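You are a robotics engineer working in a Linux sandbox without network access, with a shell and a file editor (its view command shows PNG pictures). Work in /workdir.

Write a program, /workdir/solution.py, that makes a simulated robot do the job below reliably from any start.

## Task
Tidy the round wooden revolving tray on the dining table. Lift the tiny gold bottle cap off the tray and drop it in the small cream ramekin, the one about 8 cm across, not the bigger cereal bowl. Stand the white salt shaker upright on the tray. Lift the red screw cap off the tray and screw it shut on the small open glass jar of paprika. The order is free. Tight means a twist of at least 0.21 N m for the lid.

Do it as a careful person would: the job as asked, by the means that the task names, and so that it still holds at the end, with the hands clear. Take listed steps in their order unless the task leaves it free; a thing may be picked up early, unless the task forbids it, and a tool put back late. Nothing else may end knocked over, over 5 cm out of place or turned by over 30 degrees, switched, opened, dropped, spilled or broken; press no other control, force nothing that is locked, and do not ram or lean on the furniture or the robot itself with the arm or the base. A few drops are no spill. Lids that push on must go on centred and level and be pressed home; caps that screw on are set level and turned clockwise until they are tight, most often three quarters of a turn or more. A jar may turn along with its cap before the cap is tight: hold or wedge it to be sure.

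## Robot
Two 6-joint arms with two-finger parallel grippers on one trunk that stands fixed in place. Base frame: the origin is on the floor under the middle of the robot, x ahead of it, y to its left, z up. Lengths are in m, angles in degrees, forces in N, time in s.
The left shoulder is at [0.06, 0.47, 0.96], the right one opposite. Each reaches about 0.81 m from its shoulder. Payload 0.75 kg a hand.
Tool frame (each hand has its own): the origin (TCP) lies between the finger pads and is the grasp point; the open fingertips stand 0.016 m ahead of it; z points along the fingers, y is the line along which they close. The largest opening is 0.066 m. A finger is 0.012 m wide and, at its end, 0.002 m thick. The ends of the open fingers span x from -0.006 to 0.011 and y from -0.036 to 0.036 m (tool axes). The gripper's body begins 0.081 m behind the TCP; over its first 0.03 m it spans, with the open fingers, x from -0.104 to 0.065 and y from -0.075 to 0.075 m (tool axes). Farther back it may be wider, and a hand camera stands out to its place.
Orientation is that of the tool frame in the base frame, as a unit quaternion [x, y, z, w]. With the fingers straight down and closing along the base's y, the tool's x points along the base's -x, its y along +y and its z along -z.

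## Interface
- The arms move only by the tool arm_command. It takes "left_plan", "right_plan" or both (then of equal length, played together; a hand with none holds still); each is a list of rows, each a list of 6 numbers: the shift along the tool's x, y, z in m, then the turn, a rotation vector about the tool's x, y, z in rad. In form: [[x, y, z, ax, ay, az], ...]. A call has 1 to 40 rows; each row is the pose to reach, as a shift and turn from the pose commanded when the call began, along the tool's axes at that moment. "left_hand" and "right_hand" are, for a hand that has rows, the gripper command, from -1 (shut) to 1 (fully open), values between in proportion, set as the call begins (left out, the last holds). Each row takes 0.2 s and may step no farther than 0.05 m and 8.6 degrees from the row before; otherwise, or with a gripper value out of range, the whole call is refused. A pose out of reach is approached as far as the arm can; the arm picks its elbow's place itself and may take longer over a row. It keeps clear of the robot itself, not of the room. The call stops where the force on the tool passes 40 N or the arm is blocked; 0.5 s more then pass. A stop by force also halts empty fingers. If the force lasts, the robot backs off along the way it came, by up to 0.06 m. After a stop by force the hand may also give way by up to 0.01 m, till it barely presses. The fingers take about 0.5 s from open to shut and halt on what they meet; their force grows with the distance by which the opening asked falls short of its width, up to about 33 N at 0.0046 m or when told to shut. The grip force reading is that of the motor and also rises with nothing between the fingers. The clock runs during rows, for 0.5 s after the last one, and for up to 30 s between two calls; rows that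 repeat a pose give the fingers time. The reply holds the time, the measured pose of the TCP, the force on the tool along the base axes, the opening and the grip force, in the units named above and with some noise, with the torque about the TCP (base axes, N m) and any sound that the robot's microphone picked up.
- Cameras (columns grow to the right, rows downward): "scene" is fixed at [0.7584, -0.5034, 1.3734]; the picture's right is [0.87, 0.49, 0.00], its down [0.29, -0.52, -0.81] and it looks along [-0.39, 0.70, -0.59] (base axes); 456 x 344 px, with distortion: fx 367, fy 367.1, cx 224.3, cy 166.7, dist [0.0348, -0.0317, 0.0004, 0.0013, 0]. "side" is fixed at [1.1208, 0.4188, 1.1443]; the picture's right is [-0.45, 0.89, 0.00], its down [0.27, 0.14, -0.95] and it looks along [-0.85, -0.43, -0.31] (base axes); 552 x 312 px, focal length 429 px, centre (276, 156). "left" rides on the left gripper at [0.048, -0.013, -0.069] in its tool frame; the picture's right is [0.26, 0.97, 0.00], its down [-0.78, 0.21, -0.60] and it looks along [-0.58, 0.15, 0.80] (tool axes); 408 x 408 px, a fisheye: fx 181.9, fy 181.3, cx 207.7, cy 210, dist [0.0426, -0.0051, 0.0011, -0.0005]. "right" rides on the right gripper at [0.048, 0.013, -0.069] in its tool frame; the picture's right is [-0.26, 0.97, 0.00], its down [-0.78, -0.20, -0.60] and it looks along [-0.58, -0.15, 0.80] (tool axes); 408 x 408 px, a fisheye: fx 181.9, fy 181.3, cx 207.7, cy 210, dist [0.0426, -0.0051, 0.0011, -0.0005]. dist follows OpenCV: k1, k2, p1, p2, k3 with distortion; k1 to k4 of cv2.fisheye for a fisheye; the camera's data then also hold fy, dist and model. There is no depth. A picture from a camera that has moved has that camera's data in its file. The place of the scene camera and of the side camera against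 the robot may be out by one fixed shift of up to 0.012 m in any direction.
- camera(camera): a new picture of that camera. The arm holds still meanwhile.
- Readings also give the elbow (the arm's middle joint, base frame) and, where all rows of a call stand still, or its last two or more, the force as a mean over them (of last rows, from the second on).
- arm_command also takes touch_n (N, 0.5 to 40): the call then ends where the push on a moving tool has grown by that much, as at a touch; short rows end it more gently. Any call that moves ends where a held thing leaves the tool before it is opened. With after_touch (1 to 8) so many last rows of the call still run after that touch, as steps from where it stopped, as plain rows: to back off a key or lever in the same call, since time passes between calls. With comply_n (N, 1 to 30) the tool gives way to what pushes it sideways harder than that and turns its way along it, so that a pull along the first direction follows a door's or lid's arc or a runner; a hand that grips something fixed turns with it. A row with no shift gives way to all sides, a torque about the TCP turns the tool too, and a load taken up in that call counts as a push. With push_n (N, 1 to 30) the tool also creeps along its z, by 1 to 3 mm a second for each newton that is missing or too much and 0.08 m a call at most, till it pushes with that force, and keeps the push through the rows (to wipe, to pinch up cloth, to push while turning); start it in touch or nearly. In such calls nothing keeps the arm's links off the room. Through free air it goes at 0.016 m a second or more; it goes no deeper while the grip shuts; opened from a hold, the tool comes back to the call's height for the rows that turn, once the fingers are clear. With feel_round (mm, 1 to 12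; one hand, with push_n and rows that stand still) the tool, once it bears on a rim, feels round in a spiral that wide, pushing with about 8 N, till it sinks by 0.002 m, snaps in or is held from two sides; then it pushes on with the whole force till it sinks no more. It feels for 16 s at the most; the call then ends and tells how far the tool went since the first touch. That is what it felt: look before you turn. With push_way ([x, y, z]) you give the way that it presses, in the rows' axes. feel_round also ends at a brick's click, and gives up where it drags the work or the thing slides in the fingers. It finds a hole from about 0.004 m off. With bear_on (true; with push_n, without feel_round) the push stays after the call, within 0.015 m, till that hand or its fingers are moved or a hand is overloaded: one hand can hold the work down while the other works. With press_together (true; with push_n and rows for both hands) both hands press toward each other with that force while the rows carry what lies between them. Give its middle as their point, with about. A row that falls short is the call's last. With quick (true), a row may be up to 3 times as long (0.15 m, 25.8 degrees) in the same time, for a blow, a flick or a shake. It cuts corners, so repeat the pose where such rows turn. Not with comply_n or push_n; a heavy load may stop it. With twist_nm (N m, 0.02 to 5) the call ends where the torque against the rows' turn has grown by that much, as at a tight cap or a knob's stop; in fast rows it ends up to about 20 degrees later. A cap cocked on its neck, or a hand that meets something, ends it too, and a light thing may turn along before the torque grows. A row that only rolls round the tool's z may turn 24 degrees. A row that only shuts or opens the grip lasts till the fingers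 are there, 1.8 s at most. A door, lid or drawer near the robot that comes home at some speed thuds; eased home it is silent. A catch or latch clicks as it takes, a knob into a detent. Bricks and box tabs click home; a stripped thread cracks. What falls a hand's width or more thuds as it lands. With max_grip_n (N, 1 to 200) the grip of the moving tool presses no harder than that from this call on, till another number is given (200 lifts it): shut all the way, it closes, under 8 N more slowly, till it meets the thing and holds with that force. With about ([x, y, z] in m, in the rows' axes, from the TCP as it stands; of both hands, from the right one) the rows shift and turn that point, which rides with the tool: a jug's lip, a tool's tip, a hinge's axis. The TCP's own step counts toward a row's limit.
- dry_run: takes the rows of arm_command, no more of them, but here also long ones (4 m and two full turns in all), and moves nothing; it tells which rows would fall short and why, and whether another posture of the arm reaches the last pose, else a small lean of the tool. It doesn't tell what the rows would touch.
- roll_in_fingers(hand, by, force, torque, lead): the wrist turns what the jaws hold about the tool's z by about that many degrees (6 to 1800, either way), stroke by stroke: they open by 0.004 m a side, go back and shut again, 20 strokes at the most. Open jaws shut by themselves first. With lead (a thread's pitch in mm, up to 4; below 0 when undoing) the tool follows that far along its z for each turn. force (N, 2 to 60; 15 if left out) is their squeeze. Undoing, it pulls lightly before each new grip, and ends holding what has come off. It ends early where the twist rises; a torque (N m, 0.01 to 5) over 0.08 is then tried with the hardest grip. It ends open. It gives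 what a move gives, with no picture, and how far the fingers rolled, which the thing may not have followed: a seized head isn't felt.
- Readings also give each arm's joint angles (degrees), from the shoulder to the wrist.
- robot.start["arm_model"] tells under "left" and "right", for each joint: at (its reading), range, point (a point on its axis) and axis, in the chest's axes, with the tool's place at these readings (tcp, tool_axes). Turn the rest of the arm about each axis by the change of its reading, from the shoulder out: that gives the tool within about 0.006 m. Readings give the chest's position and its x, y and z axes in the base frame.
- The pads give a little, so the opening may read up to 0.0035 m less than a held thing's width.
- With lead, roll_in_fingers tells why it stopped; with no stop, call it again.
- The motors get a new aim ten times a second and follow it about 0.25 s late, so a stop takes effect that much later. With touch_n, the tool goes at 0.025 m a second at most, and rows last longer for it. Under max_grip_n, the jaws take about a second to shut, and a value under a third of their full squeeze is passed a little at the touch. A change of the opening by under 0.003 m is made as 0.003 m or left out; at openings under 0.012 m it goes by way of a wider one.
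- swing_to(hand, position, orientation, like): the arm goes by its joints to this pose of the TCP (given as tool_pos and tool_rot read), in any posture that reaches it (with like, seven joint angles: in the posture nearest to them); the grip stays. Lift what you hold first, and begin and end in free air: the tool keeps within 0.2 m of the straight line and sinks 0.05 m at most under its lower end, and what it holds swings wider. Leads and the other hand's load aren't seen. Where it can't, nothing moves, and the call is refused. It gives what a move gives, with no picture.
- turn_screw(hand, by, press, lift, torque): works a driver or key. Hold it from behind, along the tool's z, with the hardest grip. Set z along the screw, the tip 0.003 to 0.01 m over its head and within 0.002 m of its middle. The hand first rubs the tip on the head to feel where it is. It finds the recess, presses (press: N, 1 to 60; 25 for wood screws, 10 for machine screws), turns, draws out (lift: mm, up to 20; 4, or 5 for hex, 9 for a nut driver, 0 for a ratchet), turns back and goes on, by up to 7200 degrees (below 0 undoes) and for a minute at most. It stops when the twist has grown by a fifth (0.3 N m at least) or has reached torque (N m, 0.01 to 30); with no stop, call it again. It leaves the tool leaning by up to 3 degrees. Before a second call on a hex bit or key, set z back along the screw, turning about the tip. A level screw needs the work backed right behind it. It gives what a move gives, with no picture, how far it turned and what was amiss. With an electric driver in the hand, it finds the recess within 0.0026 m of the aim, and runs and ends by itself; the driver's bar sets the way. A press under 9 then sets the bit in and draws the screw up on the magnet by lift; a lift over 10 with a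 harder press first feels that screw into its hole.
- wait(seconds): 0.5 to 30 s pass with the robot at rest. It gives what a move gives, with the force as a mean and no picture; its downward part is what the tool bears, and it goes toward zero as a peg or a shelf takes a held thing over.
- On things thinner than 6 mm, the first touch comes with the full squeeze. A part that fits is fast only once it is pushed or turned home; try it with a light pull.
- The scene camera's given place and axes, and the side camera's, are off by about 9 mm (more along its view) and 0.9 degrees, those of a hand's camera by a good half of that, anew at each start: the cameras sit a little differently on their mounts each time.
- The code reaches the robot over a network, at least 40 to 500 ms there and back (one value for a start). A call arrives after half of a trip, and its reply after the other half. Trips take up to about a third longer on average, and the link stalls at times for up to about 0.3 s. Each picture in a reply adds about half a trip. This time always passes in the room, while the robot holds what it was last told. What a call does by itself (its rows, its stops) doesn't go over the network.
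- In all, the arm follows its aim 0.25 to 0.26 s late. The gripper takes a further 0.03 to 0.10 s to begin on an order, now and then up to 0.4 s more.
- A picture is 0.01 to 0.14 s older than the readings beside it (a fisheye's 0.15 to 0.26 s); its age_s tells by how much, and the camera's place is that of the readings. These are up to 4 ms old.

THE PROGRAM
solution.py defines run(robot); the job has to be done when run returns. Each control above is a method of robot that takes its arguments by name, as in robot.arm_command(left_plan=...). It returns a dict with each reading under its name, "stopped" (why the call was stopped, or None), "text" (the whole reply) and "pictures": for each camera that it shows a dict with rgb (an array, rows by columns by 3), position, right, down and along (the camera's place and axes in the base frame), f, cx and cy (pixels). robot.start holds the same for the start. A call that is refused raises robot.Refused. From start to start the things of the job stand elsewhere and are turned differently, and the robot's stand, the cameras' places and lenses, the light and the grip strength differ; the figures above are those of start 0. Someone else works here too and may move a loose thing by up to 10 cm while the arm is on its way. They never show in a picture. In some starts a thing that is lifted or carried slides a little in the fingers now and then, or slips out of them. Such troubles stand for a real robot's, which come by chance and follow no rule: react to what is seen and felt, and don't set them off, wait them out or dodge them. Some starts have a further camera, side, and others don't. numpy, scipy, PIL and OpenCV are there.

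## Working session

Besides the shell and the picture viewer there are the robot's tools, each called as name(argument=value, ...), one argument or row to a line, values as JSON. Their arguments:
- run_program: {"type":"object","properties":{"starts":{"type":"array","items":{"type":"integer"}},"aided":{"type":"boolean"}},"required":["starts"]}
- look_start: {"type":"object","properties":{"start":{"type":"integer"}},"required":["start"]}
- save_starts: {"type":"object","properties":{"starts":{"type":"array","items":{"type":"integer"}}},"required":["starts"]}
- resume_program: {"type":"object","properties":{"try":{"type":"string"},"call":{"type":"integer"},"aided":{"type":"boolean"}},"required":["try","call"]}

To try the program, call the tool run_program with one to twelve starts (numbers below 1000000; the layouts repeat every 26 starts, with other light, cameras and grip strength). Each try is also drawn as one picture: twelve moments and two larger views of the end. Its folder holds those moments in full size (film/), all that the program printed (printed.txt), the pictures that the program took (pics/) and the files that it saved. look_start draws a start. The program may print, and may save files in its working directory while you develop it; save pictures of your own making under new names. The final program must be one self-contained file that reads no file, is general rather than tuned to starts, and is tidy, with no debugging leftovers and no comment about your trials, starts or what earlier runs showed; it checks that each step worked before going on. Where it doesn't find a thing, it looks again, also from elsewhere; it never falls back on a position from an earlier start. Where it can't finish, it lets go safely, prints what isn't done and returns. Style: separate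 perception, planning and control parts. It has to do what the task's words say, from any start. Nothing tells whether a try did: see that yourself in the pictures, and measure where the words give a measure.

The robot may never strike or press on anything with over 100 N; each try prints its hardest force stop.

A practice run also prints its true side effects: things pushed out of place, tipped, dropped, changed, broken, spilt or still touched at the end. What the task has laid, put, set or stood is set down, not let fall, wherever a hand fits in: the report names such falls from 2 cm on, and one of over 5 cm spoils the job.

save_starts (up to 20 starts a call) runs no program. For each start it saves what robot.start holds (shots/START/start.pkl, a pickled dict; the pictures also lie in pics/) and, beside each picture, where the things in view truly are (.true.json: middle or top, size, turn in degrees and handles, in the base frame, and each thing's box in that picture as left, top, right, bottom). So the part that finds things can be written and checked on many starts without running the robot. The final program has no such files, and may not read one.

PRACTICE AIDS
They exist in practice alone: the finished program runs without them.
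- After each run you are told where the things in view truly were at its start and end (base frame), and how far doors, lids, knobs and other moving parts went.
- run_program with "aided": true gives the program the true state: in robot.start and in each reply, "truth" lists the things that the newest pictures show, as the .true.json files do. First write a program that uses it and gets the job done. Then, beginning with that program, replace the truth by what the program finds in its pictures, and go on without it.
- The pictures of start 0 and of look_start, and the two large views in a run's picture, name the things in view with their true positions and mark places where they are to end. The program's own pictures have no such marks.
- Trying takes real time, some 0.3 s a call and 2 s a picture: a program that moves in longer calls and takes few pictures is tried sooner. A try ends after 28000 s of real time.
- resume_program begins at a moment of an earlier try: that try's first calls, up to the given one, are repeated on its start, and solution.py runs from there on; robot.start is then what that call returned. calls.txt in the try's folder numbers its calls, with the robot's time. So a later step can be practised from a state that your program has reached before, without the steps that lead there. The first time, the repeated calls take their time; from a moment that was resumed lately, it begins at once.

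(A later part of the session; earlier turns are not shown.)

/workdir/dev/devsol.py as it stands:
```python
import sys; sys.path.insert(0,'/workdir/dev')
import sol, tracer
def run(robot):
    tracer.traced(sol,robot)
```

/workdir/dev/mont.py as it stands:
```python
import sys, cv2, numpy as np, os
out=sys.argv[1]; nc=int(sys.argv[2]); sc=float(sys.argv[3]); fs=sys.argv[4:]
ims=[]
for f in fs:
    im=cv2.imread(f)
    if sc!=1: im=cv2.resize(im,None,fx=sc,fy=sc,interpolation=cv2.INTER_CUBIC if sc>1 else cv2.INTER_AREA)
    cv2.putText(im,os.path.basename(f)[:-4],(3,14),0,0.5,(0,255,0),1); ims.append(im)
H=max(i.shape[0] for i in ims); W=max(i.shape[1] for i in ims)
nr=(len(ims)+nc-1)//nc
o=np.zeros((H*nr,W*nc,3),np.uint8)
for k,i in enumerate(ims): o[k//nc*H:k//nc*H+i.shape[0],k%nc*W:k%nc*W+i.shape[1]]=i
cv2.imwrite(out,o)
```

```bash
cd /workdir; cat dev/src/g_job.py | sed -n 1,330p
```

```text
# ======================================================================================
# The job
# ======================================================================================

class Handler:
    """Finding, taking and leaving things, each with its check."""

    def __init__(self, robot):
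        self.rig, self.scene = Rig(robot), Scene()
        self.arms = list(self.rig.arms.values())
        self.misses = Counter()    # how many tries in a row to grip each thing have not worked out
        self.tray_turn = 0.0

    # ---- moving ----

    def other(self, arm):
        return next(other for other in self.arms if other is not arm)

    def travel(self, arm, goal):
        """Takes the hand to goal, over whatever stands in the way."""
        way = self.scene.route(arm, goal)
        summit = np.argmax(np.round([pose[2, 3] for pose in way], 4))
        if way[0][2, 3] > arm.pose[2, 3] + 0.003:
            arm.go(way[0])
        for leg in (way[:summit + 1], way[summit:]):    # the trailing arm must be up before it goes on
            if len(leg) > 1:
                arm.follow(thinned(leg, 0.02 if arm.load else 0.04))
        if abs(way[-1][2, 3] - goal[2, 3]) > 0.003:
            arm.go(goal)
        arm.check_load()

    def park(self, arm):
        home = survey_pose(arm, SURVEY[-1])
        if wrist_bends(arm, arm.pose)[0] < LEAST_BEND / 2 or arm.angles[4] < 0 or TRAY not in self.scene.places:
            arm.go(within_reach(arm, raised(arm.pose, max(0.22 - arm.pose[2, 3], 0))))
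            arm.swing(home)
        elif np.linalg.norm(between(arm.pose, home)[:3]) > 0.05:
            self.travel(arm, home)

    # ---- looking ----

    def survey_shots(self):
        """Moves the hands over the table; gives their pictures with the joint angles, as read."""
        stops = [(self.arms, stop) for stop in SURVEY]
        stops += [([arm], stop) for arm in self.arms for stop in SURVEY_ALONE + SURVEY[-1:]]
        shots = []
        for arms, stop in stops:
            self.rig.move({arm: arc(arm, arm.pose, survey_pose(arm, stop)) for arm in arms})
            if len(arms) > 1 or stop in SURVEY_ALONE:
                shots += [(arm.side, arm.angles, self.rig.picture(arm.side)) for arm in arms]
        return shots

    def placed(self, shots):
        for side, angles, view in shots:
            self.rig.arms[side].place_view(view, angles, self.rig.arms[side].gap)
        return [view for _, _, view in shots]

    def note(self, shape, views, middle=Scene.MIDDLE, half=Scene.HALF):
        """Notes where many pictures show a thing; tells whether they do."""
        place, score = self.scene.best_place(shape, views, middle, half, 0.002)
        if score > 0.4 * from_afar(shape).convincing:
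            self.scene.places[shape] = place
        return shape in self.scene.places

    def survey(self):
        """Calibrates the arms and cameras, and notes where everything stands."""
        for arm in self.arms:
            if arm.angles[2] < 30 * DEG:
                arm.swing(survey_pose(arm, SURVEY[0]))
        shots = self.survey_shots()
        if self.rig.calibration.fit(shots) < 300:
            raise Trouble("the hand cameras show too little to calibrate by")
        views = self.placed(shots)
        if not self.note(TRAY, views):
            raise Trouble("the tray is not to be seen")
        for shape in (LID, CAP):
            self.note(shape, views, self.scene.places[TRAY], (TRAY.edge[1],) * 2)
        for shape in (RAMEKIN, SHAKER, JAR):
            self.note(shape, views)
        grid = level_grid(Scene.MIDDLE, Scene.HALF, 0.005)
        inside = 0.005 * table_margin(views, grid, self.scene.places[TRAY]) > JAR.radius + 0.013
        self.scene.standing_room = grid[::2, ::2][inside[::2, ::2]]

    def spot(self, shape, view, reach=0.125):
        """Notes where one picture shows a thing, near where it was last seen; gives that place or None."""
        expected = self.scene.last_seen(shape)
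        form, place, score = self.scene.likeliest(shape, view, expected, reach)
        if place is None:
            return None
        unmoved = form in self.scene.places and apart(place, expected) < 0.012
        if score < form.convincing * (0.6 if unmoved else 1):
            return None
        self.scene.put(form, place)
        self.scene.ruled_out = []
        if form is not shape:
            raise Trouble(f"the {shape.name} has {'fallen over' if form is FALLEN_SHAKER else 'come upright'}")
        return place

    def look_round(self, shape):
        """Looks for a thing from several sides above where it was last seen; tells whether it is there."""
        place = self.scene.last_seen(shape)
        arm = min(self.arms, key=lambda arm: (arm.load is None, apart(arm.shoulder, place)))
        self.park(self.other(arm))
        left = spokes(heading(arm.shoulder, place) + np.pi / 2)
        for yaw, aside in ((0, 0), (70, 0), (-70, 0), (0, 0.09), (0, -0.09)):    # a lamp's gleam moves with the camera
            self.travel(arm, vantage(arm, place + aside * left, yaw * DEG))
            if self.spot(shape, arm.look(), 0.16) is not None:
                return True
        return False

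    def search(self, shape):
        """Finds a thing that is not where it was, first near by, then all over the table."""
        if self.scene.last_seen(shape) is not None and self.look_round(shape):
            return
        self.scene.places.pop(shape, None)
        if any(arm.load for arm in self.arms):
            raise Trouble(f"the {shape.name} is not where it was")
        for arm in self.arms:
            self.park(arm)
        views = self.placed(self.survey_shots())
        self.scene.ruled_out = []
        while len(self.scene.ruled_out) < 4 and self.note(shape, views):
            place = self.scene.places[shape]
            self.scene.lose(shape, place)
            if self.look_round(shape):
                return
            self.scene.ruled_out.append(place)
        for place in self.scene.fallen_hints(views) if shape.name == SHAKER.name else ():
            self.scene.lose(shape, place)
            if self.look_round(shape):
                return
        raise Trouble(f"the {shape.name} is not to be seen")

    def whereabouts(self, shape):
        if shape not in self.scene.places:
            self.search(shape)
        return self.scene.places[shape]

    def stands(self, shape, place, within):
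        """Whether a thing is seen standing at place."""
        return self.look_round(shape) and apart(self.scene.places[shape], place) < within

    # ---- taking ----

    def choose(self, plan, place):
        """The better of the choices that plan(arm, place) makes for the two arms."""
        return cheapest(plan(arm, place) for arm in self.arms)

    def approach(self, shape, plan):
        """Brings an open hand close to a thing, looking anew on the way; gives the choice that plan makes for it."""
        close, arm = BITES[shape].look, None    # an arm that has seen the thing in its place keeps the work if it can
        for looks in range(6):
            expected = self.whereabouts(shape)
            choice = arm and plan(arm, expected) or self.choose(plan, expected)
            if not choice:
                if not looks:
                    self.scene.lose(shape, expected)
                raise Trouble(f"no hand gets at the {shape.name}")
            height = close if arm else max(close, 0.09)
            self.park(self.other(choice.arm))
            self.travel(choice.arm, lookout(choice.arm, choice.pose, height))
            view, towards = choice.arm.look(), self.scene.headings.get(shape, 0.0)
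            disturbed = self.scene.ramekin_moved(view, expected)
            place = self.spot(shape, view)
            if place is None:
                self.search(shape)
            elif height == close and np.linalg.norm(place - expected) < 0.006 and not disturbed:
                turned = swivel(expected, (self.scene.headings.get(shape, 0.0) - towards) * UP)
                return choice._replace(pose=make_pose(place - expected) @ turned @ choice.pose)
            arm = choice.arm if place is not None and apart(place, expected) < 0.02 else None
        raise Trouble(f"the {shape.name} is not found twice in one place")

    def straddle_flat(self, arm, shape, pose, gap):
        """Sets the fingertips either side of a flat thing, just clear of the ground, which they first feel for."""
        expected = self.scene.places[shape]
        arm.grip(gap)
        arm.creep(raised(pose, height) for height in (0.018, 0.011))
        if not arm.lower_to_touch(pose, 0.016):
            raise Trouble(f"the fingertips met nothing beside the {shape.name}")
        error = lowest_tip(arm.pose) - expected[2]
        arm.go(raised(arm.pose, 0.016))
        view = arm.look()
        if error > 0.01 or self.spot(shape, view, 0.007) is None:
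            self.withdraw(arm, gap)
            raise Trouble(f"the {shape.name} is no longer between the fingers")
        self.rig.calibration.felt(arm.side, error)
        place = self.scene.places[shape] = pinpoint(shape, view, self.scene.places[shape])
        pose = make_pose(place - expected + (place[2] + 0.0013 - lowest_tip(pose)) * UP) @ pose
        arm.creep(raised(pose, height) for height in (0.009, 0.004))
        arm.lower_to(pose)

    def stays(self, shape, view):
        """Whether a close picture still shows a tall thing in its place; after a miss less will do."""
        place = self.scene.places[shape]
        if shape is CAPPED_JAR:
            return shows(shape, view, place)
        waists = level_grid(place + BITES[shape].height * UP, (0.005, 0.005), 0.001).reshape(-1, 3)
        axis, least = (UP, 0.47) if shape is SHAKER else (fallen_axis(self.scene.headings[shape]), 0.42)
        return shaker_fit(view, waists, axis)[0].max() > least - 0.03 * self.misses[shape]

    def straddle_tall(self, arm, shape, pose, gap):
        """Brings the fingers either side of a tall thing, as long as it is seen to stay there."""
        if gap < FULL_GAP:
            arm.grip(gap)
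        for distance in (0.06, 0.04, 0.02):
            arm.go(backed(arm, pose, distance))
            if not self.stays(shape, arm.look()):
                self.withdraw(arm, gap)
                raise Trouble(f"the {shape.name} is no longer before the fingers")
        arm.creep(backed(arm, pose, distance) for distance in (0.008, 0.0))

    def pick(self, shape, plan):
        """Grips a thing in the way that plan chooses for its place; gives that choice."""
        choice = self.approach(shape, plan)
        arm, pose = choice.arm, choice.pose
        self.misses[shape] += 1
        (self.straddle_flat if shape.height < 0.02 else self.straddle_tall)(arm, shape, pose, choice.gap)
        arm.grip(0)
        if not arm.holds(shape):
            self.withdraw(arm, choice.gap)
            raise Trouble(f"the fingers missed the {shape.name}")
        self.misses[shape] = 0
        place = self.scene.places.pop(shape)
        arm.load = Load(shape, place, stance(arm, pose)[3], wrist_bends(arm, pose),
                        arm.pose[2, 3] - place[2], inverse(arm.pose) @ make_pose(place))
        return choice

    def fetch(self, shape, plan, most_tilt):
        """Grips a thing by plan(arm, place, most_tilt); if no hand can, the thing is first brought nearer."""
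        def direct(arm, place):
            return plan(arm, place, most_tilt)

        def handover(arm, place):
            return self.scene.transfer(arm, shape, place, spots, most_tilt)

        if self.misses[shape] > 1 and self.tray_angle(self.whereabouts(shape)):
            self.turn_tray(self.tray_angle(self.scene.places[shape]))
        for _ in range(3):
            place = self.whereabouts(shape)
            if self.choose(direct, place):
                break
            free = self.scene.free_spots(self.arms, shape)[:30]
            spots = list(itertools.islice((spot for spot in free if self.choose(direct, spot)), 0, 12, 4))
            if self.choose(handover, place):
                choice = self.pick(shape, handover)
                self.set_down(choice.arm, choice.detail)
            elif self.tray_angle(place):
                self.turn_tray(self.tray_angle(place))
            elif shape is CAP:
                self.stroke_cap(CAP)
        return self.pick(shape, direct)

    # ---- leaving ----

    def withdraw(self, arm, gap=FULL_GAP):
        """Opens the hand and draws it back."""
        arm.grip(gap)
        arm.load = None
        arm.go(backed(arm, arm.pose, 0.06))
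        if gap < FULL_GAP:
            arm.grip(FULL_GAP)

    def land(self, arm, pose):
        """Lowers the held thing through pose until it stands or slides up between the fingers, and lets go of it."""
        shape, above = arm.load.shape, arm.pose
        stands = arm.lower_to_touch(pose, 0.02)
        place = carry(arm.pose, arm.load.foot[:3, 3])
        if not (stands or self.scene.ground(place) or apart(place, arm.load.origin) < 0.02):
            self.scene.standing_room = self.scene.standing_room[apart(self.scene.standing_room, place) > 0.08]
            arm.go(raised(above, 0.01))
            raise Trouble(f"the {shape.name} met nothing where the table top was thought to be")
        self.scene.put(shape, np.r_[place[:2], self.scene.ground(place)])
        arm.relax()
        self.withdraw(arm, max(BITES[shape].gap, arm.gap + 0.015))
        if not stands:
            self.scene.lose(shape, place)
            raise Trouble(f"the {shape.name} slid in the fingers as it was set down")

    def bring(self, arm, pose):
        """Carries the held thing to where it rests with the hand in pose, and leaves it there."""
        self.travel(arm, raised(pose, 0.022 + arm.load.slack))
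        arm.go(raised(pose, 0.015 + arm.load.slack))
        self.land(arm, pose)

    def set_down(self, arm, place):
        """Stands the held thing at place."""
        choice = self.scene.leave(arm, place)
        if not choice:
            raise Trouble(f"there is no room to set the {arm.load.shape.name} down")
        self.bring(arm, raised(choice.pose, place[2] + arm.load.hang - choice.pose[2, 3]))

    def let_go(self, jar_may_stay=False):
        """Frees both hands safely, the higher one first; what one still holds is put back where it stood."""
        for arm in sorted(self.arms, key=lambda arm: -arm.pose[2, 3]):
            load = arm.load
            if load and arm.holds(load.shape):
                over_table = (apart(self.scene.standing_room, arm.pose[:3, 3]) < 0.015).any()
                if load.shape is CAPPED_JAR and jar_may_stay and over_table:
                    self.land(arm, raised(arm.pose, -0.004))
                else:
                    self.set_down(arm, load.origin)
            elif load or arm.gap < FULL_GAP - 0.003:
                if load:
                    self.scene.lose(load.shape, arm.pose[:3, 3])
                arm.relax()
                self.withdraw(arm, FULL_GAP if load else HOLD_GAP)
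        for arm in sorted(self.arms, key=lambda arm: -arm.pose[2, 3]):
            self.park(arm)

    # ---- strokes with the shut fingertips ----

    def stroke(self, choice):
        """Lowers the shut fingertips through the pose onto something; with a light press, takes it along the detail."""
        arm, pose, way = choice.arm, choice.pose, choice.detail
        arm.grip(SHUT_GAP)
        arm.creep(raised(pose, height) for height in (0.02, 0.012))
        touches = arm.lower_to_touch(pose, 0.014)
        if touches:
            poses = [raised(step, arm.pose[2, 3] - pose[2, 3]) for step in way]
            arm.work([arm.pose], press=4)
            arm.work(poses, press=4)
        arm.go(raised(arm.pose, 0.05))
        arm.grip(FULL_GAP)
        if not touches:
            raise Trouble("the fingertips met nothing to press on")

    def stroke_cap(self, form):
        """Topples the bottle cap if it stands on edge, or else draws it out of a tight corner."""
        choice = self.approach(form, functools.partial(self.scene.cap_stroke, form))
        self.scene.lose(form, choice.detail[-1][:3, 3])
```

```bash
cd /workdir; cat dev/src/g_job.py | sed -n 330,700p
```

```text
        self.scene.lose(form, choice.detail[-1][:3, 3])
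        self.stroke(choice)

    def tray_angle(self, place):
        """How far to turn the tray to bring place nearer to a shoulder; 0 if that is of no use."""
        tray = self.scene.places[TRAY]
        shoulder = min((arm.shoulder for arm in self.arms), key=lambda shoulder: apart(shoulder, tray))
        angle = wrap(heading(tray, shoulder) - heading(tray, place))
        useful = place[2] > 0 and apart(place, tray) > 0.02 and abs(angle) > 25 * DEG and apart(place, shoulder) > 0.57
        return np.clip(angle, -90 * DEG, 90 * DEG) if useful else 0.0

    def turn_tray(self, angle):
        """Takes the tray round anticlockwise with a light press of the shut fingertips."""
        choice = cheapest(self.scene.tray_stroke(arm, angle) for arm in self.arms)
        if not choice:
            raise Trouble("no hand can turn the tray")
        self.park(self.other(choice.arm))
        self.travel(choice.arm, raised(choice.pose, 0.04))
        self.stroke(choice)
        self.tray_turn += angle
        for shape, place in self.scene.places.items():
            if place[2] > 0:
                self.scene.places[shape] = carry(swivel(self.scene.places[TRAY], angle * UP), place)

    def turn_tray_back(self):
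        while abs(wrap(self.tray_turn)) > 5 * DEG:
            self.turn_tray(np.clip(-wrap(self.tray_turn), -90 * DEG, 90 * DEG))


class Job(Handler):
    """The three steps of the job."""

    # Where to aim, relative to the jar's mouth as seen, each time the red cap has landed on the rim.
    AIMS = np.vstack([np.zeros((2, 3)), 0.0018 * spokes(np.array([0, 180, 60, 240, 120, 300]) * DEG)])
    SEATED_LID = 0.0895         # the height of the red cap's foot over the neck, before it is turned
    THREAD_LEAD = 0.0046 / (2 * np.pi)
    LEAST_TURN = 150 * DEG      # a red cap that stops sooner is cocked
    SNUG, FIRM = 0.17, 0.3      # twists in N m, read at the wrist, whose friction adds up to 0.2
    TIGHT = 0.18                # the sum of what the twist has exceeded FIRM by, step after step

    def __init__(self, robot):
        super().__init__(robot)
        self.jar_home = None
        self.lid_origin = None
        self.lid_turn = 0.0
        self.lid_seated = self.lid_tight = self.cap_lifted = False

    # ---- the red cap ----

    def close_jar(self):
        if self.lid_seated and CAPPED_JAR not in self.scene.places:
            self.lid_seated = self.lid_tight
            self.search(CAPPED_JAR)
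            self.lid_seated = True
        if not self.lid_seated:
            self.seat_lid()
        if not self.lid_tight:
            holder = self.hold_jar()
            self.screw(self.other(holder), holder)
            self.let_go()

    def restore_jar(self):
        """Puts the jar back if it had to be moved."""
        if self.lid_seated:
            if apart(self.whereabouts(CAPPED_JAR), self.jar_home) > 0.015:
                self.shift_jar(self.jar_home)
            if not self.stands(CAPPED_JAR, self.jar_home, 0.03):
                self.search(CAPPED_JAR)
                raise Trouble("the jar does not stand in its place")

    def seat_lid(self):
        """Fetches the red cap and sets it level over the jar's neck."""
        self.whereabouts(JAR)
        arm = self.fetch(LID, self.scene.lid_transfer, 33).arm
        self.lid_origin = arm.load.origin
        for offset in self.AIMS:
            jar, seat = self.aim_at_mouth(arm)
            poses = hooking_poses(arm, make_pose(offset) @ seat, jar + offset + JAR.height * UP)
            self.travel(arm, raised(poses[0], 0.028))
            arm.creep(raised(poses[0], height) for height in (0.016, 0.009, 0.004))
            arm.check_load()
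            arm.lower_to(poses[0])
            for pose in poses[1:]:
                arm.work([pose])
            arm.lower_to_touch(poses[-1], 0.012)
            arm.check_load()
            if seat[2, 3] - arm.pose[2, 3] > 0.0065:
                self.scene.places[CAPPED_JAR] = self.scene.places.pop(JAR)
                self.jar_home = jar if self.jar_home is None else self.jar_home
                self.lid_turn, self.lid_seated = 0.0, True
                arm.relax()
                self.withdraw(arm)
                return
            arm.go(raised(seat, 0.025))
        raise Trouble("the red cap does not go over the jar's neck")

    def aim_at_mouth(self, arm):
        """Measures the jar and the held red cap in one picture; gives the jar's place and the pose with rim on rim."""
        for _ in range(6):
            expected = self.scene.places[JAR]
            seat = self.scene.leave(arm, expected + JAR.height * UP)
            overlook = self.scene.overlook(arm, expected, seat.pose) if seat else None
            if overlook is None:
                raise Trouble("the hand with the red cap does not get at the jar")
            self.travel(arm, overlook)
            arm.settle(overlook, 0.002, tries=1)
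            view = arm.look()
            if self.spot(JAR, view) is None:
                self.search(JAR)
                continue
            jar = jar_axis(view, self.scene.places[JAR])
            if jar is None or apart(jar, view.eye) > 0.004:
                continue
            lid = lid_from_above(view, arm.pose @ arm.load.foot)
            if lid is None:
                raise Trouble("the red cap has shifted in the fingers")
            self.scene.places[JAR] = jar
            foot = inverse(arm.pose) @ lid
            shift = jar + JAR.height * UP - (seat.pose @ foot)[:3, 3]
            hang = seat.pose[2, 3] + shift[2] - JAR.height
            if abs(hang - arm.load.hang) > 0.0025:    # else the height that was felt at the grip is the better one
                arm.load = arm.load._replace(hang=hang, foot=foot)
            shift[2] += arm.load.hang - hang
            return jar, make_pose(shift) @ seat.pose
        raise Trouble("the jar's mouth is not seen clearly")

    def shift_jar(self, goal):
        """Moves the jar to goal, gripped by its body and kept just above the table."""
        arm = self.pick(CAPPED_JAR, lambda arm, place: self.scene.shift(arm, place, goal)).arm
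        start, take = arm.load.origin, arm.pose
        way = self.scene.jar_way(start, goal)
        if way is None:
            raise Trouble("the jar's way is blocked")
        poses = [make_pose(point - start) @ take for point in way]
        arm.go(raised(take, 0.007))
        arm.follow([raised(pose, 0.007) for pose in poses[1:]])
        arm.check_load()
        self.land(arm, poses[-1])

    def hold_jar(self):
        """Has one hand take the jar from the side, where the other can get at it from above; gives that hand."""
        for patience in (12, 20, 30, 40, 60):
            station = self.scene.station(self.arms, patience)
            if not station:
                break
            if station.detail is not None:
                self.shift_jar(station.detail)
            elif self.flank_jar(station):
                station.arm.relax()
                station.arm.grip(0)
                if not station.arm.holds(CAPPED_JAR):
                    raise Trouble("the second hand missed the jar")
                return station.arm
        raise Trouble("there is no place where both hands get at the jar")

    def flank_jar(self, hold):
        """Brings a level hand's fingers either side of the jar, correcting by sight; tells whether it reaches."""
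        arm, jar = hold.arm, self.scene.places[CAPPED_JAR]
        self.park(self.other(arm))
        arm.swing(within_reach(arm, raised(backed(arm, hold.pose, 0.085), 0.11)))
        arm.grip(HOLD_GAP)
        for distance in (0.085, 0.05):
            arm.go(backed(arm, hold.pose, distance))
            shift = lid_from_beside(arm.look(), jar + self.SEATED_LID * UP)
            if shift is None:
                self.park(arm)
                self.search(CAPPED_JAR)
                return False
            self.rig.calibration.level_errors[arm.side] += shift
            hold = self.scene.hold(arm, jar)
            if not hold:
                self.park(arm)
                return False
        arm.creep(backed(arm, hold.pose, distance) for distance in (0.04, 0.022, 0.01, 0.0))
        return True

    def screw(self, arm, holder):
        """Turns the red cap on the held jar clockwise, stroke by stroke, until it is tight."""
        jar, snug, strain = self.scene.places[CAPPED_JAR], False, 0.0
        first, last = screwing_stroke(arm, jar, holder)
        self.travel(arm, within_reach(arm, raised(screwing_pose(arm, jar, first), 0.04)))
        arm.grip(SCREW_GAP)
        while self.lid_turn < 900 * DEG:
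            self.grip_lid_on_jar(arm, first)
            arm.roll(0, 0.004)
            while stance(arm, arm.pose)[4] > last + 8 * DEG:
                angle = (2.5 if strain else 6 if snug else 16) * DEG
                arm.roll(angle, angle * self.THREAD_LEAD)
                self.lid_turn += angle
                snug = arm.twist > self.SNUG
                strain += max(arm.twist - self.FIRM, 0)
                if strain > self.TIGHT:
                    if self.lid_turn < self.LEAST_TURN:
                        self.take_lid_off(arm, holder, first, last)
                        raise Trouble("the red cap sat cocked on the jar")
                    self.lid_tight = True
                    return
            self.let_lid_go(arm, first)
        self.lid_turn = self.LEAST_TURN
        raise Trouble("the red cap does not get tight")

    def grip_lid_on_jar(self, arm, yaw):
        grid, scores = score_places(CAPPED_JAR, [arm.look()], self.scene.places[CAPPED_JAR], (0.02, 0.02), 0.0005)
        if scores.max() < 0.6 * CAPPED_JAR.convincing:
            raise Trouble("the red cap is not seen on the held jar")
        jar = self.scene.places[CAPPED_JAR] = grid.reshape(-1, 3)[scores.argmax()]
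        pose = raised(screwing_pose(arm, jar, yaw), -np.clip(self.lid_turn * self.THREAD_LEAD, 0, 0.003))
        arm.creep(raised(pose, height) for height in (0.018, 0.008, 0.0))
        arm.grip(0)
        if not arm.holds(LID):
            raise Trouble("the fingers missed the red cap on the held jar")

    def let_lid_go(self, arm, yaw):
        """Opens the fingers, lifts them off the red cap and rolls the hand to yaw."""
        arm.relax()
        arm.grip(SCREW_GAP)
        arm.go(raised(arm.pose, 0.025))
        above = raised(screwing_pose(arm, self.scene.places[CAPPED_JAR], yaw), 0.035)
        arm.follow(arc(arm, arm.pose, within_reach(arm, above)))

    def take_lid_off(self, arm, holder, first, last):
        """Undoes what the red cap has been turned, lifts it off and frees the jar."""
        while True:
            angle = first - stance(arm, arm.pose)[4]
            arm.relax()
            arm.roll(-angle, -angle * self.THREAD_LEAD)
            self.lid_turn -= angle
            if self.lid_turn < -20 * DEG:
                break
            self.let_lid_go(arm, last)
            self.grip_lid_on_jar(arm, last)
        foot = self.scene.places[CAPPED_JAR] + self.SEATED_LID * UP
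        arm.load = Load.of(arm, arm.pose, LID, foot)._replace(origin=self.lid_origin)
        self.scene.places[JAR], self.lid_seated = self.scene.places.pop(CAPPED_JAR), False
        arm.go(within_reach(arm, raised(arm.pose, 0.04)))
        holder.relax()
        self.withdraw(holder, HOLD_GAP)
        self.park(holder)

    # ---- the bottle cap ----

    def drop_cap(self):
        self.whereabouts(RAMEKIN)
        if self.cap_lifted:
            if self.cap_in_ramekin():
                return
            if not self.look_round(CAP) and self.look_round(EDGEWISE_CAP):
                self.stroke_cap(EDGEWISE_CAP)
        drops = {arm: self.scene.drop(arm) for arm in self.arms}
        arm = self.fetch(CAP, lambda arm, place, most_tilt: drops[arm] and cheapest(
            self.scene.grip(arm, CAP, place, tilt) for tilt in tilts_to(most_tilt)), 42).arm
        self.cap_lifted = True
        for _ in range(5):
            expected, choice = self.scene.places[RAMEKIN], self.scene.drop(arm)
            if not choice:
                raise Trouble("the hand with the bottle cap does not get at the ramekin")
            self.travel(arm, lookout(arm, choice.pose, 0.06))
            place = self.spot(RAMEKIN, arm.look())
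            if place is None:
                self.search(RAMEKIN)
            elif apart(place, expected) < 0.012:
                break
        else:
            raise Trouble("the ramekin is not found twice in one place")
        pose = make_pose(place - expected) @ choice.pose
        arm.creep(raised(pose, height) for height in (0.03, 0.012, 0.0))
        arm.grip(BITES[CAP].gap)
        arm.load = None
        arm.go(raised(pose, 0.03))
        arm.grip(FULL_GAP)
        if not self.cap_in_ramekin():
            self.scene.lose(CAP, place)
            raise Trouble("the bottle cap is not in the ramekin")

    def cap_in_ramekin(self):
        """Looks into the ramekin with the nearer hand."""
        self.search(RAMEKIN)
        place = self.scene.places[RAMEKIN]
        arm = min(self.arms, key=lambda arm: apart(arm.pose[:3, 3], place))
        return cap_shows_in(arm.look(), place)

    # ---- the salt shaker ----

    def stand_shaker(self):
        self.look_round(TRAY)
        middle = self.scene.places[TRAY] + TRAY_FLOOR * UP

        def plan(arm, place, most_tilt):
            goals = [middle + offset * spokes(heading(middle, arm.shoulder)) for offset in (0, 0.025, 0.04, 0.05)]
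            return self.scene.transfer(arm, SHAKER, place, goals, most_tilt)

        if FALLEN_SHAKER in self.scene.places:
            self.right_shaker()
            if self.stands(SHAKER, middle, 0.055):
                return
        choice = self.fetch(SHAKER, plan, 72)
        self.set_down(choice.arm, choice.detail)
        if not self.stands(SHAKER, middle, 0.066):
            raise Trouble("the salt shaker does not stand on the tray")

    def right_shaker(self):
        """Stands the fallen salt shaker up on the tray, laying it there first if need be."""
        plan = functools.partial(self.scene.rescue, self.arms)
        for _ in range(5):
            self.search(FALLEN_SHAKER)
            place = self.scene.places[FALLEN_SHAKER]
            if self.tray_angle(place) and not self.choose(plan, place):
                self.turn_tray(self.tray_angle(place))
                continue
            choice = self.pick(FALLEN_SHAKER, plan)
            form, place, pose = choice.detail
            choice.arm.load = Load.of(choice.arm, pose, form, place)
            self.bring(choice.arm, pose)
            if form is SHAKER:
                return
        raise Trouble("no hand can stand the fallen salt shaker up")


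def free_hands(job):
    """Lets go of everything and parks the arms, in spite of trouble on the way."""
    for jar_may_stay in (True, False, True):
        with contextlib.suppress(Trouble):
            return job.let_go(jar_may_stay)


def attempt(job, step, undone):
    """Does a step, freeing the hands and trying again after trouble; tells whether it got done."""
    for _ in range(10):
        try:
            if any(arm.load for arm in job.arms):
                raise Trouble("a hand finds no way to set down what it holds")
            step()
            return True
        except Trouble as trouble:
            reason = trouble
        free_hands(job)
    print(f"Not done: {undone}, because {reason}.")
    return False


def run(robot):
    job = Job(robot)
    if attempt(job, job.survey, "nothing has been tidied"):
        attempt(job, job.close_jar, "the red cap is not screwed shut on the jar")
        attempt(job, job.restore_jar, "the jar is not back in its place")
        for step, undone in ((job.drop_cap, "the bottle cap is not in the ramekin"),
                             (job.stand_shaker, "the salt shaker does not stand on the tray")):
            attempt(job, step, undone)
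            attempt(job, job.turn_tray_back, "the tray is not turned back")
        free_hands(job)
```

```bash
cd /workdir; grep -n "def lookout" -A22 dev/src/e_plan.py; grep -n "def vantage" -A22 dev/src/e_plan.py; grep -n "def likeliest" -A40 dev/src/*.py; cat runs/057_start276/printed.txt
```

```text
73:def lookout(arm, pose, height):
74-    """A pose above the given one from which the hand's camera looks well down."""
75-    _, _, _, tilt, yaw, _ = stance(arm, pose)
76-    return within_reach(arm, hand_pose(arm, pose[:3, 3] + height * UP, min(tilt, 42 * DEG), yaw))
77-
78-
79-def vantage(arm, place, yaw):
80-    """A pose for looking down at place, with the hand tilted as far as the distance asks for."""
81-    far = ramp(apart(place, arm.shoulder), 0.55, 0.68)
82-    return within_reach(arm, hand_pose(arm, place * (1, 1, 0) + 0.2 * UP, far * 39 * DEG, (1 - 0.6 * far) * yaw))
83-
84-
85-def line(start, end, step):
86-    """Poses from start to end along a straight line, at most step apart."""
87-    whole = between(start, end)
88-    count = int(max(np.linalg.norm(whole[:3]) / step, np.linalg.norm(whole[3:]) / (7.5 * DEG))) + 1
89-    return [nudged(start, whole * (k + 1) / count) for k in range(count)]
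90-
91-
92-def arc(arm, start, end, step=0.04):
93-    """Poses from start to end along an arc round the shoulder, which keeps the way within reach."""
94-    first, last = stance(arm, start), stance(arm, end)
95-    change = last - first
79:def vantage(arm, place, yaw):
80-    """A pose for looking down at place, with the hand tilted as far as the distance asks for."""
81-    far = ramp(apart(place, arm.shoulder), 0.55, 0.68)
82-    return within_reach(arm, hand_pose(arm, place * (1, 1, 0) + 0.2 * UP, far * 39 * DEG, (1 - 0.6 * far) * yaw))
83-
84-
85-def line(start, end, step):
86-    """Poses from start to end along a straight line, at most step apart."""
87-    whole = between(start, end)
88-    count = int(max(np.linalg.norm(whole[:3]) / step, np.linalg.norm(whole[3:]) / (7.5 * DEG))) + 1
89-    return [nudged(start, whole * (k + 1) / count) for k in range(count)]
90-
91-
92-def arc(arm, start, end, step=0.04):
93-    """Poses from start to end along an arc round the shoulder, which keeps the way within reach."""
94-    first, last = stance(arm, start), stance(arm, end)
95-    change = last - first
96-    length = np.linalg.norm(change[:3] * (max(first[1], last[1]), 1, 1))
97-    count = int(max(length / step, np.linalg.norm(change[3:] + (0, change[0], 0)) / (8 * DEG))) + 1
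98-    return [within_reach(arm, hand_pose(arm, arm.shoulder * (1, 1, 0) + distance * spokes(towards) + z * UP, *angles))
99-            for towards, distance, z, *angles in np.linspace(first, last, count + 1)[1:]]
100-
101-
dev/src/e_plan.py:339:    def likeliest(self, shape, view, middle, reach):
dev/src/e_plan.py-340-        """The form, place and score with which one picture shows a thing near middle; the shaker may stand or lie."""
dev/src/e_plan.py-341-        if shape is EDGEWISE_CAP:
dev/src/e_plan.py-342-            return shape, *self.best_side_place(shape, view, middle, reach)
dev/src/e_plan.py-343-        if shape.name != SHAKER.name:
dev/src/e_plan.py-344-            return shape, *self.best_place(shape, [view], middle, (reach, reach), 0.001)
dev/src/e_plan.py-345-        standing = self.best_place(SHAKER, [view], middle, (reach, reach), 0.001)
dev/src/e_plan.py-346-        lying = self.best_side_place(FALLEN_SHAKER, view, middle, reach)
dev/src/e_plan.py-347-        lies = lying[1] > max(standing[1] - 0.1, SHAKER.convincing)
dev/src/e_plan.py-348-        return (FALLEN_SHAKER, *lying) if lies else (SHAKER, *standing)
dev/src/e_plan.py-349-
dev/src/e_plan.py-350-    def best_side_place(self, form, view, middle, reach):
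dev/src/e_plan.py-351-        """The likeliest place for a thing that lies on its side, and its score; notes which way it points."""
dev/src/e_plan.py-352-        places = level_grid(middle * (1, 1, 0), (reach, reach), ON_SIDE[form][1]).reshape(-1, 3)
dev/src/e_plan.py-353-        places[:, 2] = self.ground(places)
dev/src/e_plan.py-354-        rgb, clear = view.sample(places[None] + FALLEN_WAIST * UP)
dev/src/e_plan.py-355-        off_rim = np.abs(apart(places, self.places[TRAY]) - (TRAY.radius + TRAY.edge[1]) / 2) > 0.012
dev/src/e_plan.py-356-        free = [apart(places, place) > other.radius for other, place in self.others(form)]
dev/src/e_plan.py-357-        places = places[np.all(free + [off_rim, (form.tint(rgb) * clear)[0] > 0.5], axis=0)]
dev/src/e_plan.py-358-        if not len(places):
dev/src/e_plan.py-359-            return None, 0.0
dev/src/e_plan.py-360-        score, place, self.headings[form] = best_on_side(form, view, places)
dev/src/e_plan.py-361-        return place, score
dev/src/e_plan.py-362-
dev/src/e_plan.py-363-    def fallen_hints(self, views):
dev/src/e_plan.py-364-        """The few likeliest places for the fallen salt shaker in pictures from all over the table."""
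dev/src/e_plan.py-365-        found = [self.best_side_place(FALLEN_SHAKER, view, view.eye, 0.25) for view in views]
dev/src/e_plan.py-366-        found.sort(key=lambda fit: -fit[1])
dev/src/e_plan.py-367-        return [place for place, score in found[:3] if score > 0.8 * FALLEN_SHAKER.convincing]
dev/src/e_plan.py-368-
dev/src/e_plan.py-369-    # ---- room and ways ----
dev/src/e_plan.py-370-
dev/src/e_plan.py-371-    def _obstacles(self, arm, without):
dev/src/e_plan.py-372-        points = [circle(self.places[TRAY] + TRAY.height * UP, radius) for radius in (TRAY.edge[1], TRAY.radius)]
dev/src/e_plan.py-373-        for shape, place in self.others(without):
dev/src/e_plan.py-374-            points += [circle(place + share * shape.height * UP, shape.radius) for share in (0.6, 1.0)]
dev/src/e_plan.py-375-            points += [circle(place, radius) for radius in np.arange(0.003, 0.7 * shape.radius, 0.006)]
dev/src/e_plan.py-376-        points += [circle(arm.shoulder + z * UP, 0.06) for z in (-0.08, -0.04, 0.0, 0.04)]
dev/src/e_plan.py-377-        return np.vstack(points + [self.plank])
dev/src/e_plan.py-378-
dev/src/e_plan.py-379-    def room(self, arm, poses, gap=FULL_GAP, without=TRAY, load=None):
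Not done: the salt shaker does not stand on the tray, because the salt shaker is not found twice in one place.
```

```bash
cd /workdir; ls runs/057_start276/pics | sed -n '1,3p;$p'; ls runs/057_start276/pics | grep -E "^(27[0-9]|28[0-9]|29[0-9]).*png"; rm -f /tmp/m.png; python3 dev/mont.py /tmp/m.png 3 1.0 $(ls runs/057_start276/pics/{277,281,284}_*.png); cat dev/replay.py | head -60
```

```text
000_left.json
000_left.png
000_right.json
669_right.png
273_right.png
275_right.png
277_right.png
281_right.png
284_right.png
287_right.png
290_right.png
293_right.png
297_right.png
import sys,pickle,importlib; sys.path.insert(0,'/workdir/dev')
import numpy as np
class Done(BaseException): pass
class Replay:
    class Refused(Exception): pass
    def __init__(s,run,upto=10**9):
        s.log=pickle.load(open(f'/workdir/runs/{run}/log.pkl','rb'))['log']; s.start=s.log[0][2]; s.i=0; s.upto=upto
    def __getattr__(s,n):
        def g(**kw):
            s.i+=1
            if s.i>=min(len(s.log),s.upto+1): raise Done()
            assert s.log[s.i][0]==n,(s.i,n,s.log[s.i][0])
            return s.log[s.i][2]
        return g
```

```bash
cd /workdir; grep -n "def shaker_fit" -B30 -A45 dev/src/d_find.py; grep -n "SHAKER = " -B2 -A12 dev/src/d_find.py; grep -n "def best_place" -A25 dev/src/e_plan.py
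```

```text
101-        patch_seen = cv2.filter2D(clear, -1, disc)
102-        sight = view.eye - grid - shape.edge[0] * UP
103-        distance = np.linalg.norm(sight, axis=-1)
104-        steepness = ramp(sight[..., 2] / distance, np.minimum(2 * distance, 0.45), 0.8)
105-        weight = ramp(edge_seen, 0.4, 0.9) * ramp(patch_seen, 0.2, 0.7) * steepness / distance ** 2
106-        fit += weight / np.maximum(edge_seen, 0.4) * (cv2.filter2D(edges.real, -1, ring * radial.real)
107-                                                      + cv2.filter2D(edges.imag, -1, ring * radial.imag))
108-        tint += weight / np.maximum(patch_seen, 0.2) * cv2.filter2D(shape.tint(rgb) * clear, -1, disc)
109-        weights += weight
110-    inner = (slice(count, -count),) * 2
111-    return grid[inner], (np.maximum(fit, 0) * tint ** 2 / (weights + 1.0) ** 3)[inner]
112-
113-
114-def shows(shape, view, place):
115-    """Whether the thing's colour shows where its patch should be, from any side."""
116-    rgb, clear = view.sample(np.array([circle(place + shape.patch[0] * UP, 0.6 * shape.patch[1])]))
117-    return (shape.tint(rgb) * clear).sum() >= 0.3 * clear.sum()
118-
119-
120-def shaker_outline(axis, sight):
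121-    """Points on the salt shaker's outline along a line of sight, from its waist; the outward direction at each."""
122-    heights, fan = np.arange(0.006, 0.073, 0.006), np.arange(-50, 51, 25) * DEG
123-    aside = unit(np.cross(axis, sight))
124-    headward, footward = unit(np.cross(sight, aside)), np.cross(axis, aside) * np.sign(axis @ sight)
125-    spine, flank = np.outer(heights - WAIST, axis), np.outer(np.interp(heights, *SHAKER_PROFILE), aside)
126-    head, foot = (np.outer(np.sin(fan), aside) + np.outer(np.cos(fan), way) for way in (headward, footward))
127-    return (np.vstack([spine + flank, spine - flank, 0.008 * axis + 0.016 * head, 0.018 * foot - WAIST * axis]),
128-            np.vstack([unit(flank), -unit(flank), head, [-headward] * len(foot)]))
129-
130-
131:def shaker_fit(view, waists, axis, margin=0.0012):
132-    """For each place of the salt shaker's waist: how sharply its outline shows, and how pale it is inside."""
133-    outline, outward = shaker_outline(axis, waists.mean(0) - view.eye)
134-    (core, _), (inner, seen), (outer, clear) = (view.sample(waists[:, None] + outline + out * outward)
135-                                                for out in (-0.007, -margin, margin))
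136-    step, counts = np.linalg.norm(outer.astype(float) - inner, axis=-1), seen * clear
137-    weights = counts / np.maximum(counts.sum(1, keepdims=True), 0.7 * len(outline))
138-    return (weights * step / (step + 30)).sum(1), (weights * pale(core)).sum(1)
139-
140-
141-def fallen_axis(towards):
142-    return np.cos(FALLEN_DIP) * spokes(towards) - np.sin(FALLEN_DIP) * UP
143-
144-
145-def fallen_shaker_scores(view, places, towards, margin):
146-    sharp, inside = shaker_fit(view, places + FALLEN_WAIST * UP, fallen_axis(towards), margin)
147-    return sharp * np.sqrt(inside)
148-
149-
150-def edgewise_cap_scores(view, places, towards, margin):
151-    """For each place of the bottle cap on edge: how well it shows as a deep gold blob that ends on both sides."""
152-    def contrast(first, second):
153-        step = np.linalg.norm(first.astype(float) - second, axis=-1)
154-        return step / (step + 15)
155-
156-    axis, middles = spokes(towards), places[:, None] + CAP.edge[1] * UP
157-    rim = spokes(np.arange(0, 360, 15) * DEG)[:, :2] @ (np.cross(axis, UP), UP)
158-    outward = unit(np.cross(np.cross(axis, rim), middles - view.eye))
159-    outward *= np.sign((outward * rim).sum(-1, keepdims=True))
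160-    outline = middles + CAP.edge[1] * rim + CAP.height / 2 * np.sign(outward @ axis)[..., None] * axis
161-    (inner, seen), (outer, clear) = (view.sample(outline + way * margin * outward) for way in (-1, 1))
162-    hue, chroma = hue_and_chroma(inner)
163-    gold = ramp(hue, 0.25, 0.35) * ramp(chroma - np.maximum(hue_and_chroma(outer)[1], 0.48), 0.0, 0.1)
164-    ends = contrast(*(view.sample(middles + reach * rim[::12])[0] for reach in (0.011, 0.018)))
165-    return (seen * clear * contrast(inner, outer)).mean(1) * np.sqrt(gold.mean(1) * ends.min(1))
166-
167-
168-# The things that may lie on their sides: how they are scored; the step and the margin of a first, rough search.
169-ON_SIDE = {FALLEN_SHAKER: (fallen_shaker_scores, 0.004, 0.005), EDGEWISE_CAP: (edgewise_cap_scores, 0.003, 0.0025)}
170-
171-
172-def best_on_side(form, view, places):
173-    """The score, the place and the axis' direction of the likeliest thing on its side near places."""
174-    score, step, rough_margin = ON_SIDE[form]
175-
176-    def best(places, towards, margin):
58-LID = Shape("red cap", 0.0195, 0.018, (0.017, 0.019), (0.018, 0.015), glossy_red, 0.45)
59-RAMEKIN = Shape("ramekin", 0.042, 0.041, (0.040, 0.041), (0.038, 0.034), pale, 0.42)
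60:SHAKER = Shape("salt shaker", 0.021, 0.082, (0.069, 0.0155), (0.072, 0.011), pale, 0.5)
61:FALLEN_SHAKER = SHAKER._replace(radius=0.058, height=0.042, convincing=0.65)    # placed by its waist
62-JAR = Shape("jar", 0.0215, 0.1005, (0.099, 0.0165), (0.050, 0.012), red, 0.24)
63-CAPPED_JAR = Shape("jar", 0.0215, 0.106, (0.105, 0.019), (0.106, 0.016), glossy_red, 0.45)
64-TRAY_FLOOR = 0.027
65-SHAKER_PROFILE = ((0.0, 0.008, 0.058, 0.069, 0.077), (0.018, 0.021, 0.0145, 0.016, 0.012))    # heights, radii
66-WAIST, FALLEN_WAIST, FALLEN_DIP = 0.058, 0.017, 5 * DEG    # its waist's height, upright and fallen; its head's dip
67-
68-
69-def from_afar(shape):
70-    """How a thing is known from a distance: the glass jar by the top of its paprika."""
71-    return JAR._replace(edge=(0.058, 0.018), patch=(0.058, 0.012), convincing=0.45) if shape is JAR else shape
72-
73-
308:    def best_place(self, shape, views, middle, half, step):
309-        """The likeliest free place for a thing, on the table or on the tray, and its score."""
310-        best, tray = (None, 0.0), self.places.get(TRAY)
311-        areas = [(middle * (1, 1, 0), half)]
312-        if shape is not TRAY:
313-            areas.append((tray + TRAY_FLOOR * UP, (TRAY.radius,) * 2))
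314-        for centre, extent in areas:
315-            grid, scores = score_places(shape if len(views) == 1 else from_afar(shape), views, centre, extent, step)
316-            scores[(np.abs(grid - middle)[..., :2] > half).any(-1)] = 0
317-            if shape is not TRAY:
318-                inside = apart(grid, tray) < TRAY.edge[1] - shape.edge[1] + 0.005
319-                scores[~inside if centre[2] else apart(grid, tray) < TRAY.radius] = 0
320-                for other, place in self.others(shape):
321-                    scores[apart(grid, place) < other.radius] = 0
322-            for place in self.ruled_out if len(views) > 1 else ():
323-                scores[apart(grid, place) < 0.04] = 0
324-            if scores.max() > best[1]:
325-                best = grid.reshape(-1, 3)[scores.argmax()], scores.max()
326-        return best
327-
328-    def ramekin_moved(self, view, near):
329-        """Whether a picture shows that the ramekin, which stood near a place, has been moved; notes where to."""
330-        place = self.places.get(RAMEKIN)
331-        if place is None or apart(place, near) > 0.16:
332-            return False
333-        seen, score = self.best_place(RAMEKIN, [view], place, (0.11, 0.11), 0.001)
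```

View /tmp/m.png

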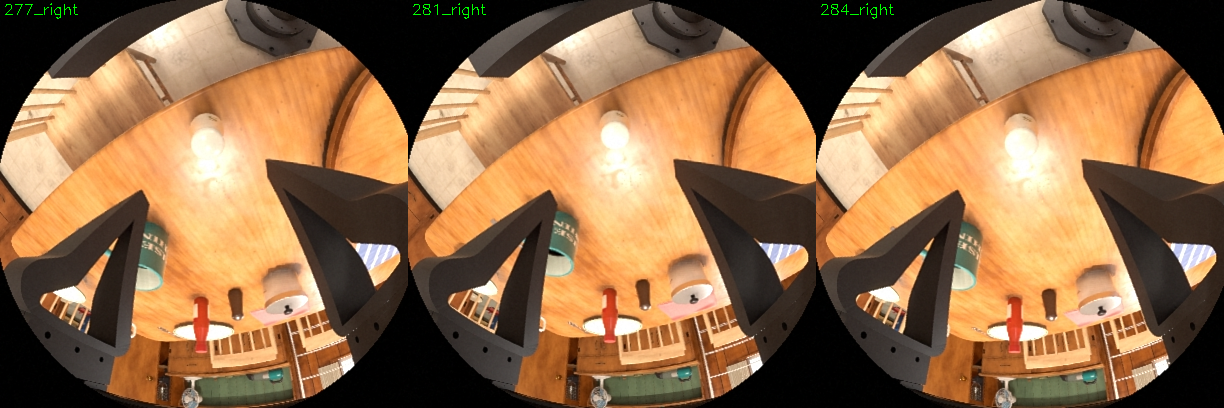

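```bash
cd /workdir; grep -n "BITES = " -B8 -A12 dev/src/e_plan.py; cat dev/build.sh; sed -n '265,282p' runs/057_start276/calls.txt | cut -c1-150; cat dev/ed.py
```

```text
183-
184-    height: float   # of the point that is gripped, above its foot
185-    point: tuple    # where that point lies in the tool frame; the very ends of the fingers stand off toward +x
186-    look: float     # from how far above the grip the hand takes its last look
187-    gap: float      # how far the fingers open
188-    width: float    # the most that they can stand apart when they hold it
189-
190-
191:BITES = {CAP: Bite(0.003, (0.003, 0, 0.013), 0.04, 0.043, 0.033),
192-         LID: Bite(0.008, (0, 0, 0.008), 0.04, SCREW_GAP, 0.043),
193-         CAPPED_JAR: Bite(0.066, (0, 0, 0), 0.09, FULL_GAP, 0.047),
194-         SHAKER: Bite(WAIST, (0, 0, 0.002), 0.11, FULL_GAP, 0.046),
195-         FALLEN_SHAKER: Bite(FALLEN_WAIST, (0, 0, 0.009), 0.07, 0.048, 0.046)}
196-BITES[EDGEWISE_CAP] = BITES[CAP]
197-
198-
199-def grip_pose(arm, shape, place, tilt, yaw, lean=0.0):
200-    bite = BITES[shape]
201-    return hand_pose(arm, place + bite.height * UP, tilt, yaw, lean) @ make_pose(np.negative(bite.point))
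202-
203-
#!/bin/bash
cd /workdir/dev; cat src/*.py > sol.py; python3 -c "import sol"
265 400.1 s arm_command
266 401.6 s arm_command
267 401.8 s camera
268 403.8 s arm_command
269 405.2 s arm_command
270 405.4 s camera
271 409.1 s arm_command
272 409.3 s camera
273 412.1 s arm_command
274 415.2 s arm_command
275 416.9 s arm_command
276 419.8 s arm_command
277 421.1 s arm_command
278 421.3 s camera
279 425.3 s arm_command
280 425.5 s camera
281 427.6 s arm_command
282 428.9 s arm_command
def sub(f,old,new,count=1):
    p='/workdir/dev/src/'+f; s=open(p).read()
    assert s.count(old)>=1,(f,old[:60]); assert count!=1 or s.count(old)==1,(f,'many',old[:60])
    open(p,'w').write(s.replace(old,new))
def span(f,a,b,new):
    p='/workdir/dev/src/'+f; s=open(p).read(); i=s.index(a); j=s.index(b,i+1)
    open(p,'w').write(s[:i]+new+s[j:])
```

```bash
cd /workdir; diff dev/sol.py dev/devsol.py | head -120
```

```text
1,2273c1,2
< """Tidy the revolving tray: bottle cap into the ramekin, red cap onto the jar, salt shaker onto the tray.
< 
< Lengths are in metres and angles in radians. Poses are 4 x 4 matrices in the table frame: the
< robot's base frame, raised so that the table top is z = 0.
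< """
< import contextlib
< import functools
< import itertools
< from collections import Counter
< from typing import Callable, NamedTuple
< 
< import cv2
< import numpy as np
< from scipy.ndimage import maximum_filter1d
< from scipy.spatial.transform import Rotation
< 
< SIDES = ("left", "right")
< UP = np.array([0.0, 0.0, 1.0])
< DEG = np.pi / 180
< 
< 
< class Trouble(Exception):
<     """A step could not be done."""
< 
< 
< class ForceStop(Trouble):
<     """The robot stopped a move because of the force that it read."""
< 
< 
< # ======================================================================================
< # Geometry
< # ======================================================================================
< 
< def ramp(value, nothing, full):
<     return np.clip((value - nothing) / (full - nothing), 0, 1)
< 
< 
< def unit(v):
<     return v / np.maximum(np.linalg.norm(v, axis=-1, keepdims=True), 1e-12)
< 
< 
< def wrap(angle):
<     return (angle + np.pi) % (2 * np.pi) - np.pi
< 
< 
< def turn(rotvec):
<     return cv2.Rodrigues(np.asarray(rotvec, float))[0]
< 
< 
< def rotvec_of(matrix):
<     return Rotation.from_matrix(matrix).as_rotvec()
< 
< 
< def make_pose(position, rotation=np.eye(3)):
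<     pose = np.eye(4)
<     pose[:3, :3], pose[:3, 3] = rotation, position
<     return pose
< 
< 
< def inverse(pose):
<     return make_pose(-pose[:3, :3].T @ pose[:3, 3], pose[:3, :3].T)
< 
< 
< def carry(pose, points):
<     return np.asarray(points, float) @ pose[:3, :3].T + pose[:3, 3]
< 
< 
< def raised(pose, height):
<     return make_pose(height * UP) @ pose
< 
< 
< def apart(first, second):
<     """The distance between points as seen from above."""
<     return np.linalg.norm(np.asarray(first)[..., :2] - np.asarray(second)[..., :2], axis=-1)
< 
< 
< def heading(origin, point):
<     """The direction from origin to point as seen from above."""
<     return np.arctan2(point[1] - origin[1], point[0] - origin[0])
< 
< 
< def spokes(angles):
<     return np.stack([np.cos(angles), np.sin(angles), np.zeros_like(angles)], -1)
< 
< 
< def circle(middle, radius):
<     """Points on a level circle."""
<     return middle + radius * spokes(np.linspace(0, 2 * np.pi, 12 + int(radius * 800), endpoint=False))
< 
< 
< def swivel(pivot, rotvec):
<     """The motion that turns by rotvec about the point pivot."""
<     rotation = turn(rotvec)
<     return make_pose(pivot - rotation @ pivot, rotation)
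< 
< 
< def between(start, end):
<     """The shift and rotation vector, along the table frame's axes, from one pose to another."""
<     return np.r_[end[:3, 3] - start[:3, 3], rotvec_of(end[:3, :3] @ start[:3, :3].T)]
< 
< 
< def nudged(pose, step):
<     return make_pose(pose[:3, 3] + step[:3], turn(step[3:]) @ pose[:3, :3])
< 
< 
< def from_axes(axes):
<     """The rotation nearest to three rounded axes."""
<     u, _, vt = np.linalg.svd(np.array(axes, float).T)
<     return u @ vt
< 
< 
< class Chain:
<     """The kinematics of one arm, in the base frame."""
< 
<     def __init__(self, model, chest):
<         real = [i for i, axis in enumerate(model["axis"]) if any(axis)]
<         self.index = real
<         self.rest = np.array(model["at"])[real] * DEG
<         self.points = np.array(model["point"])[real] + chest
```

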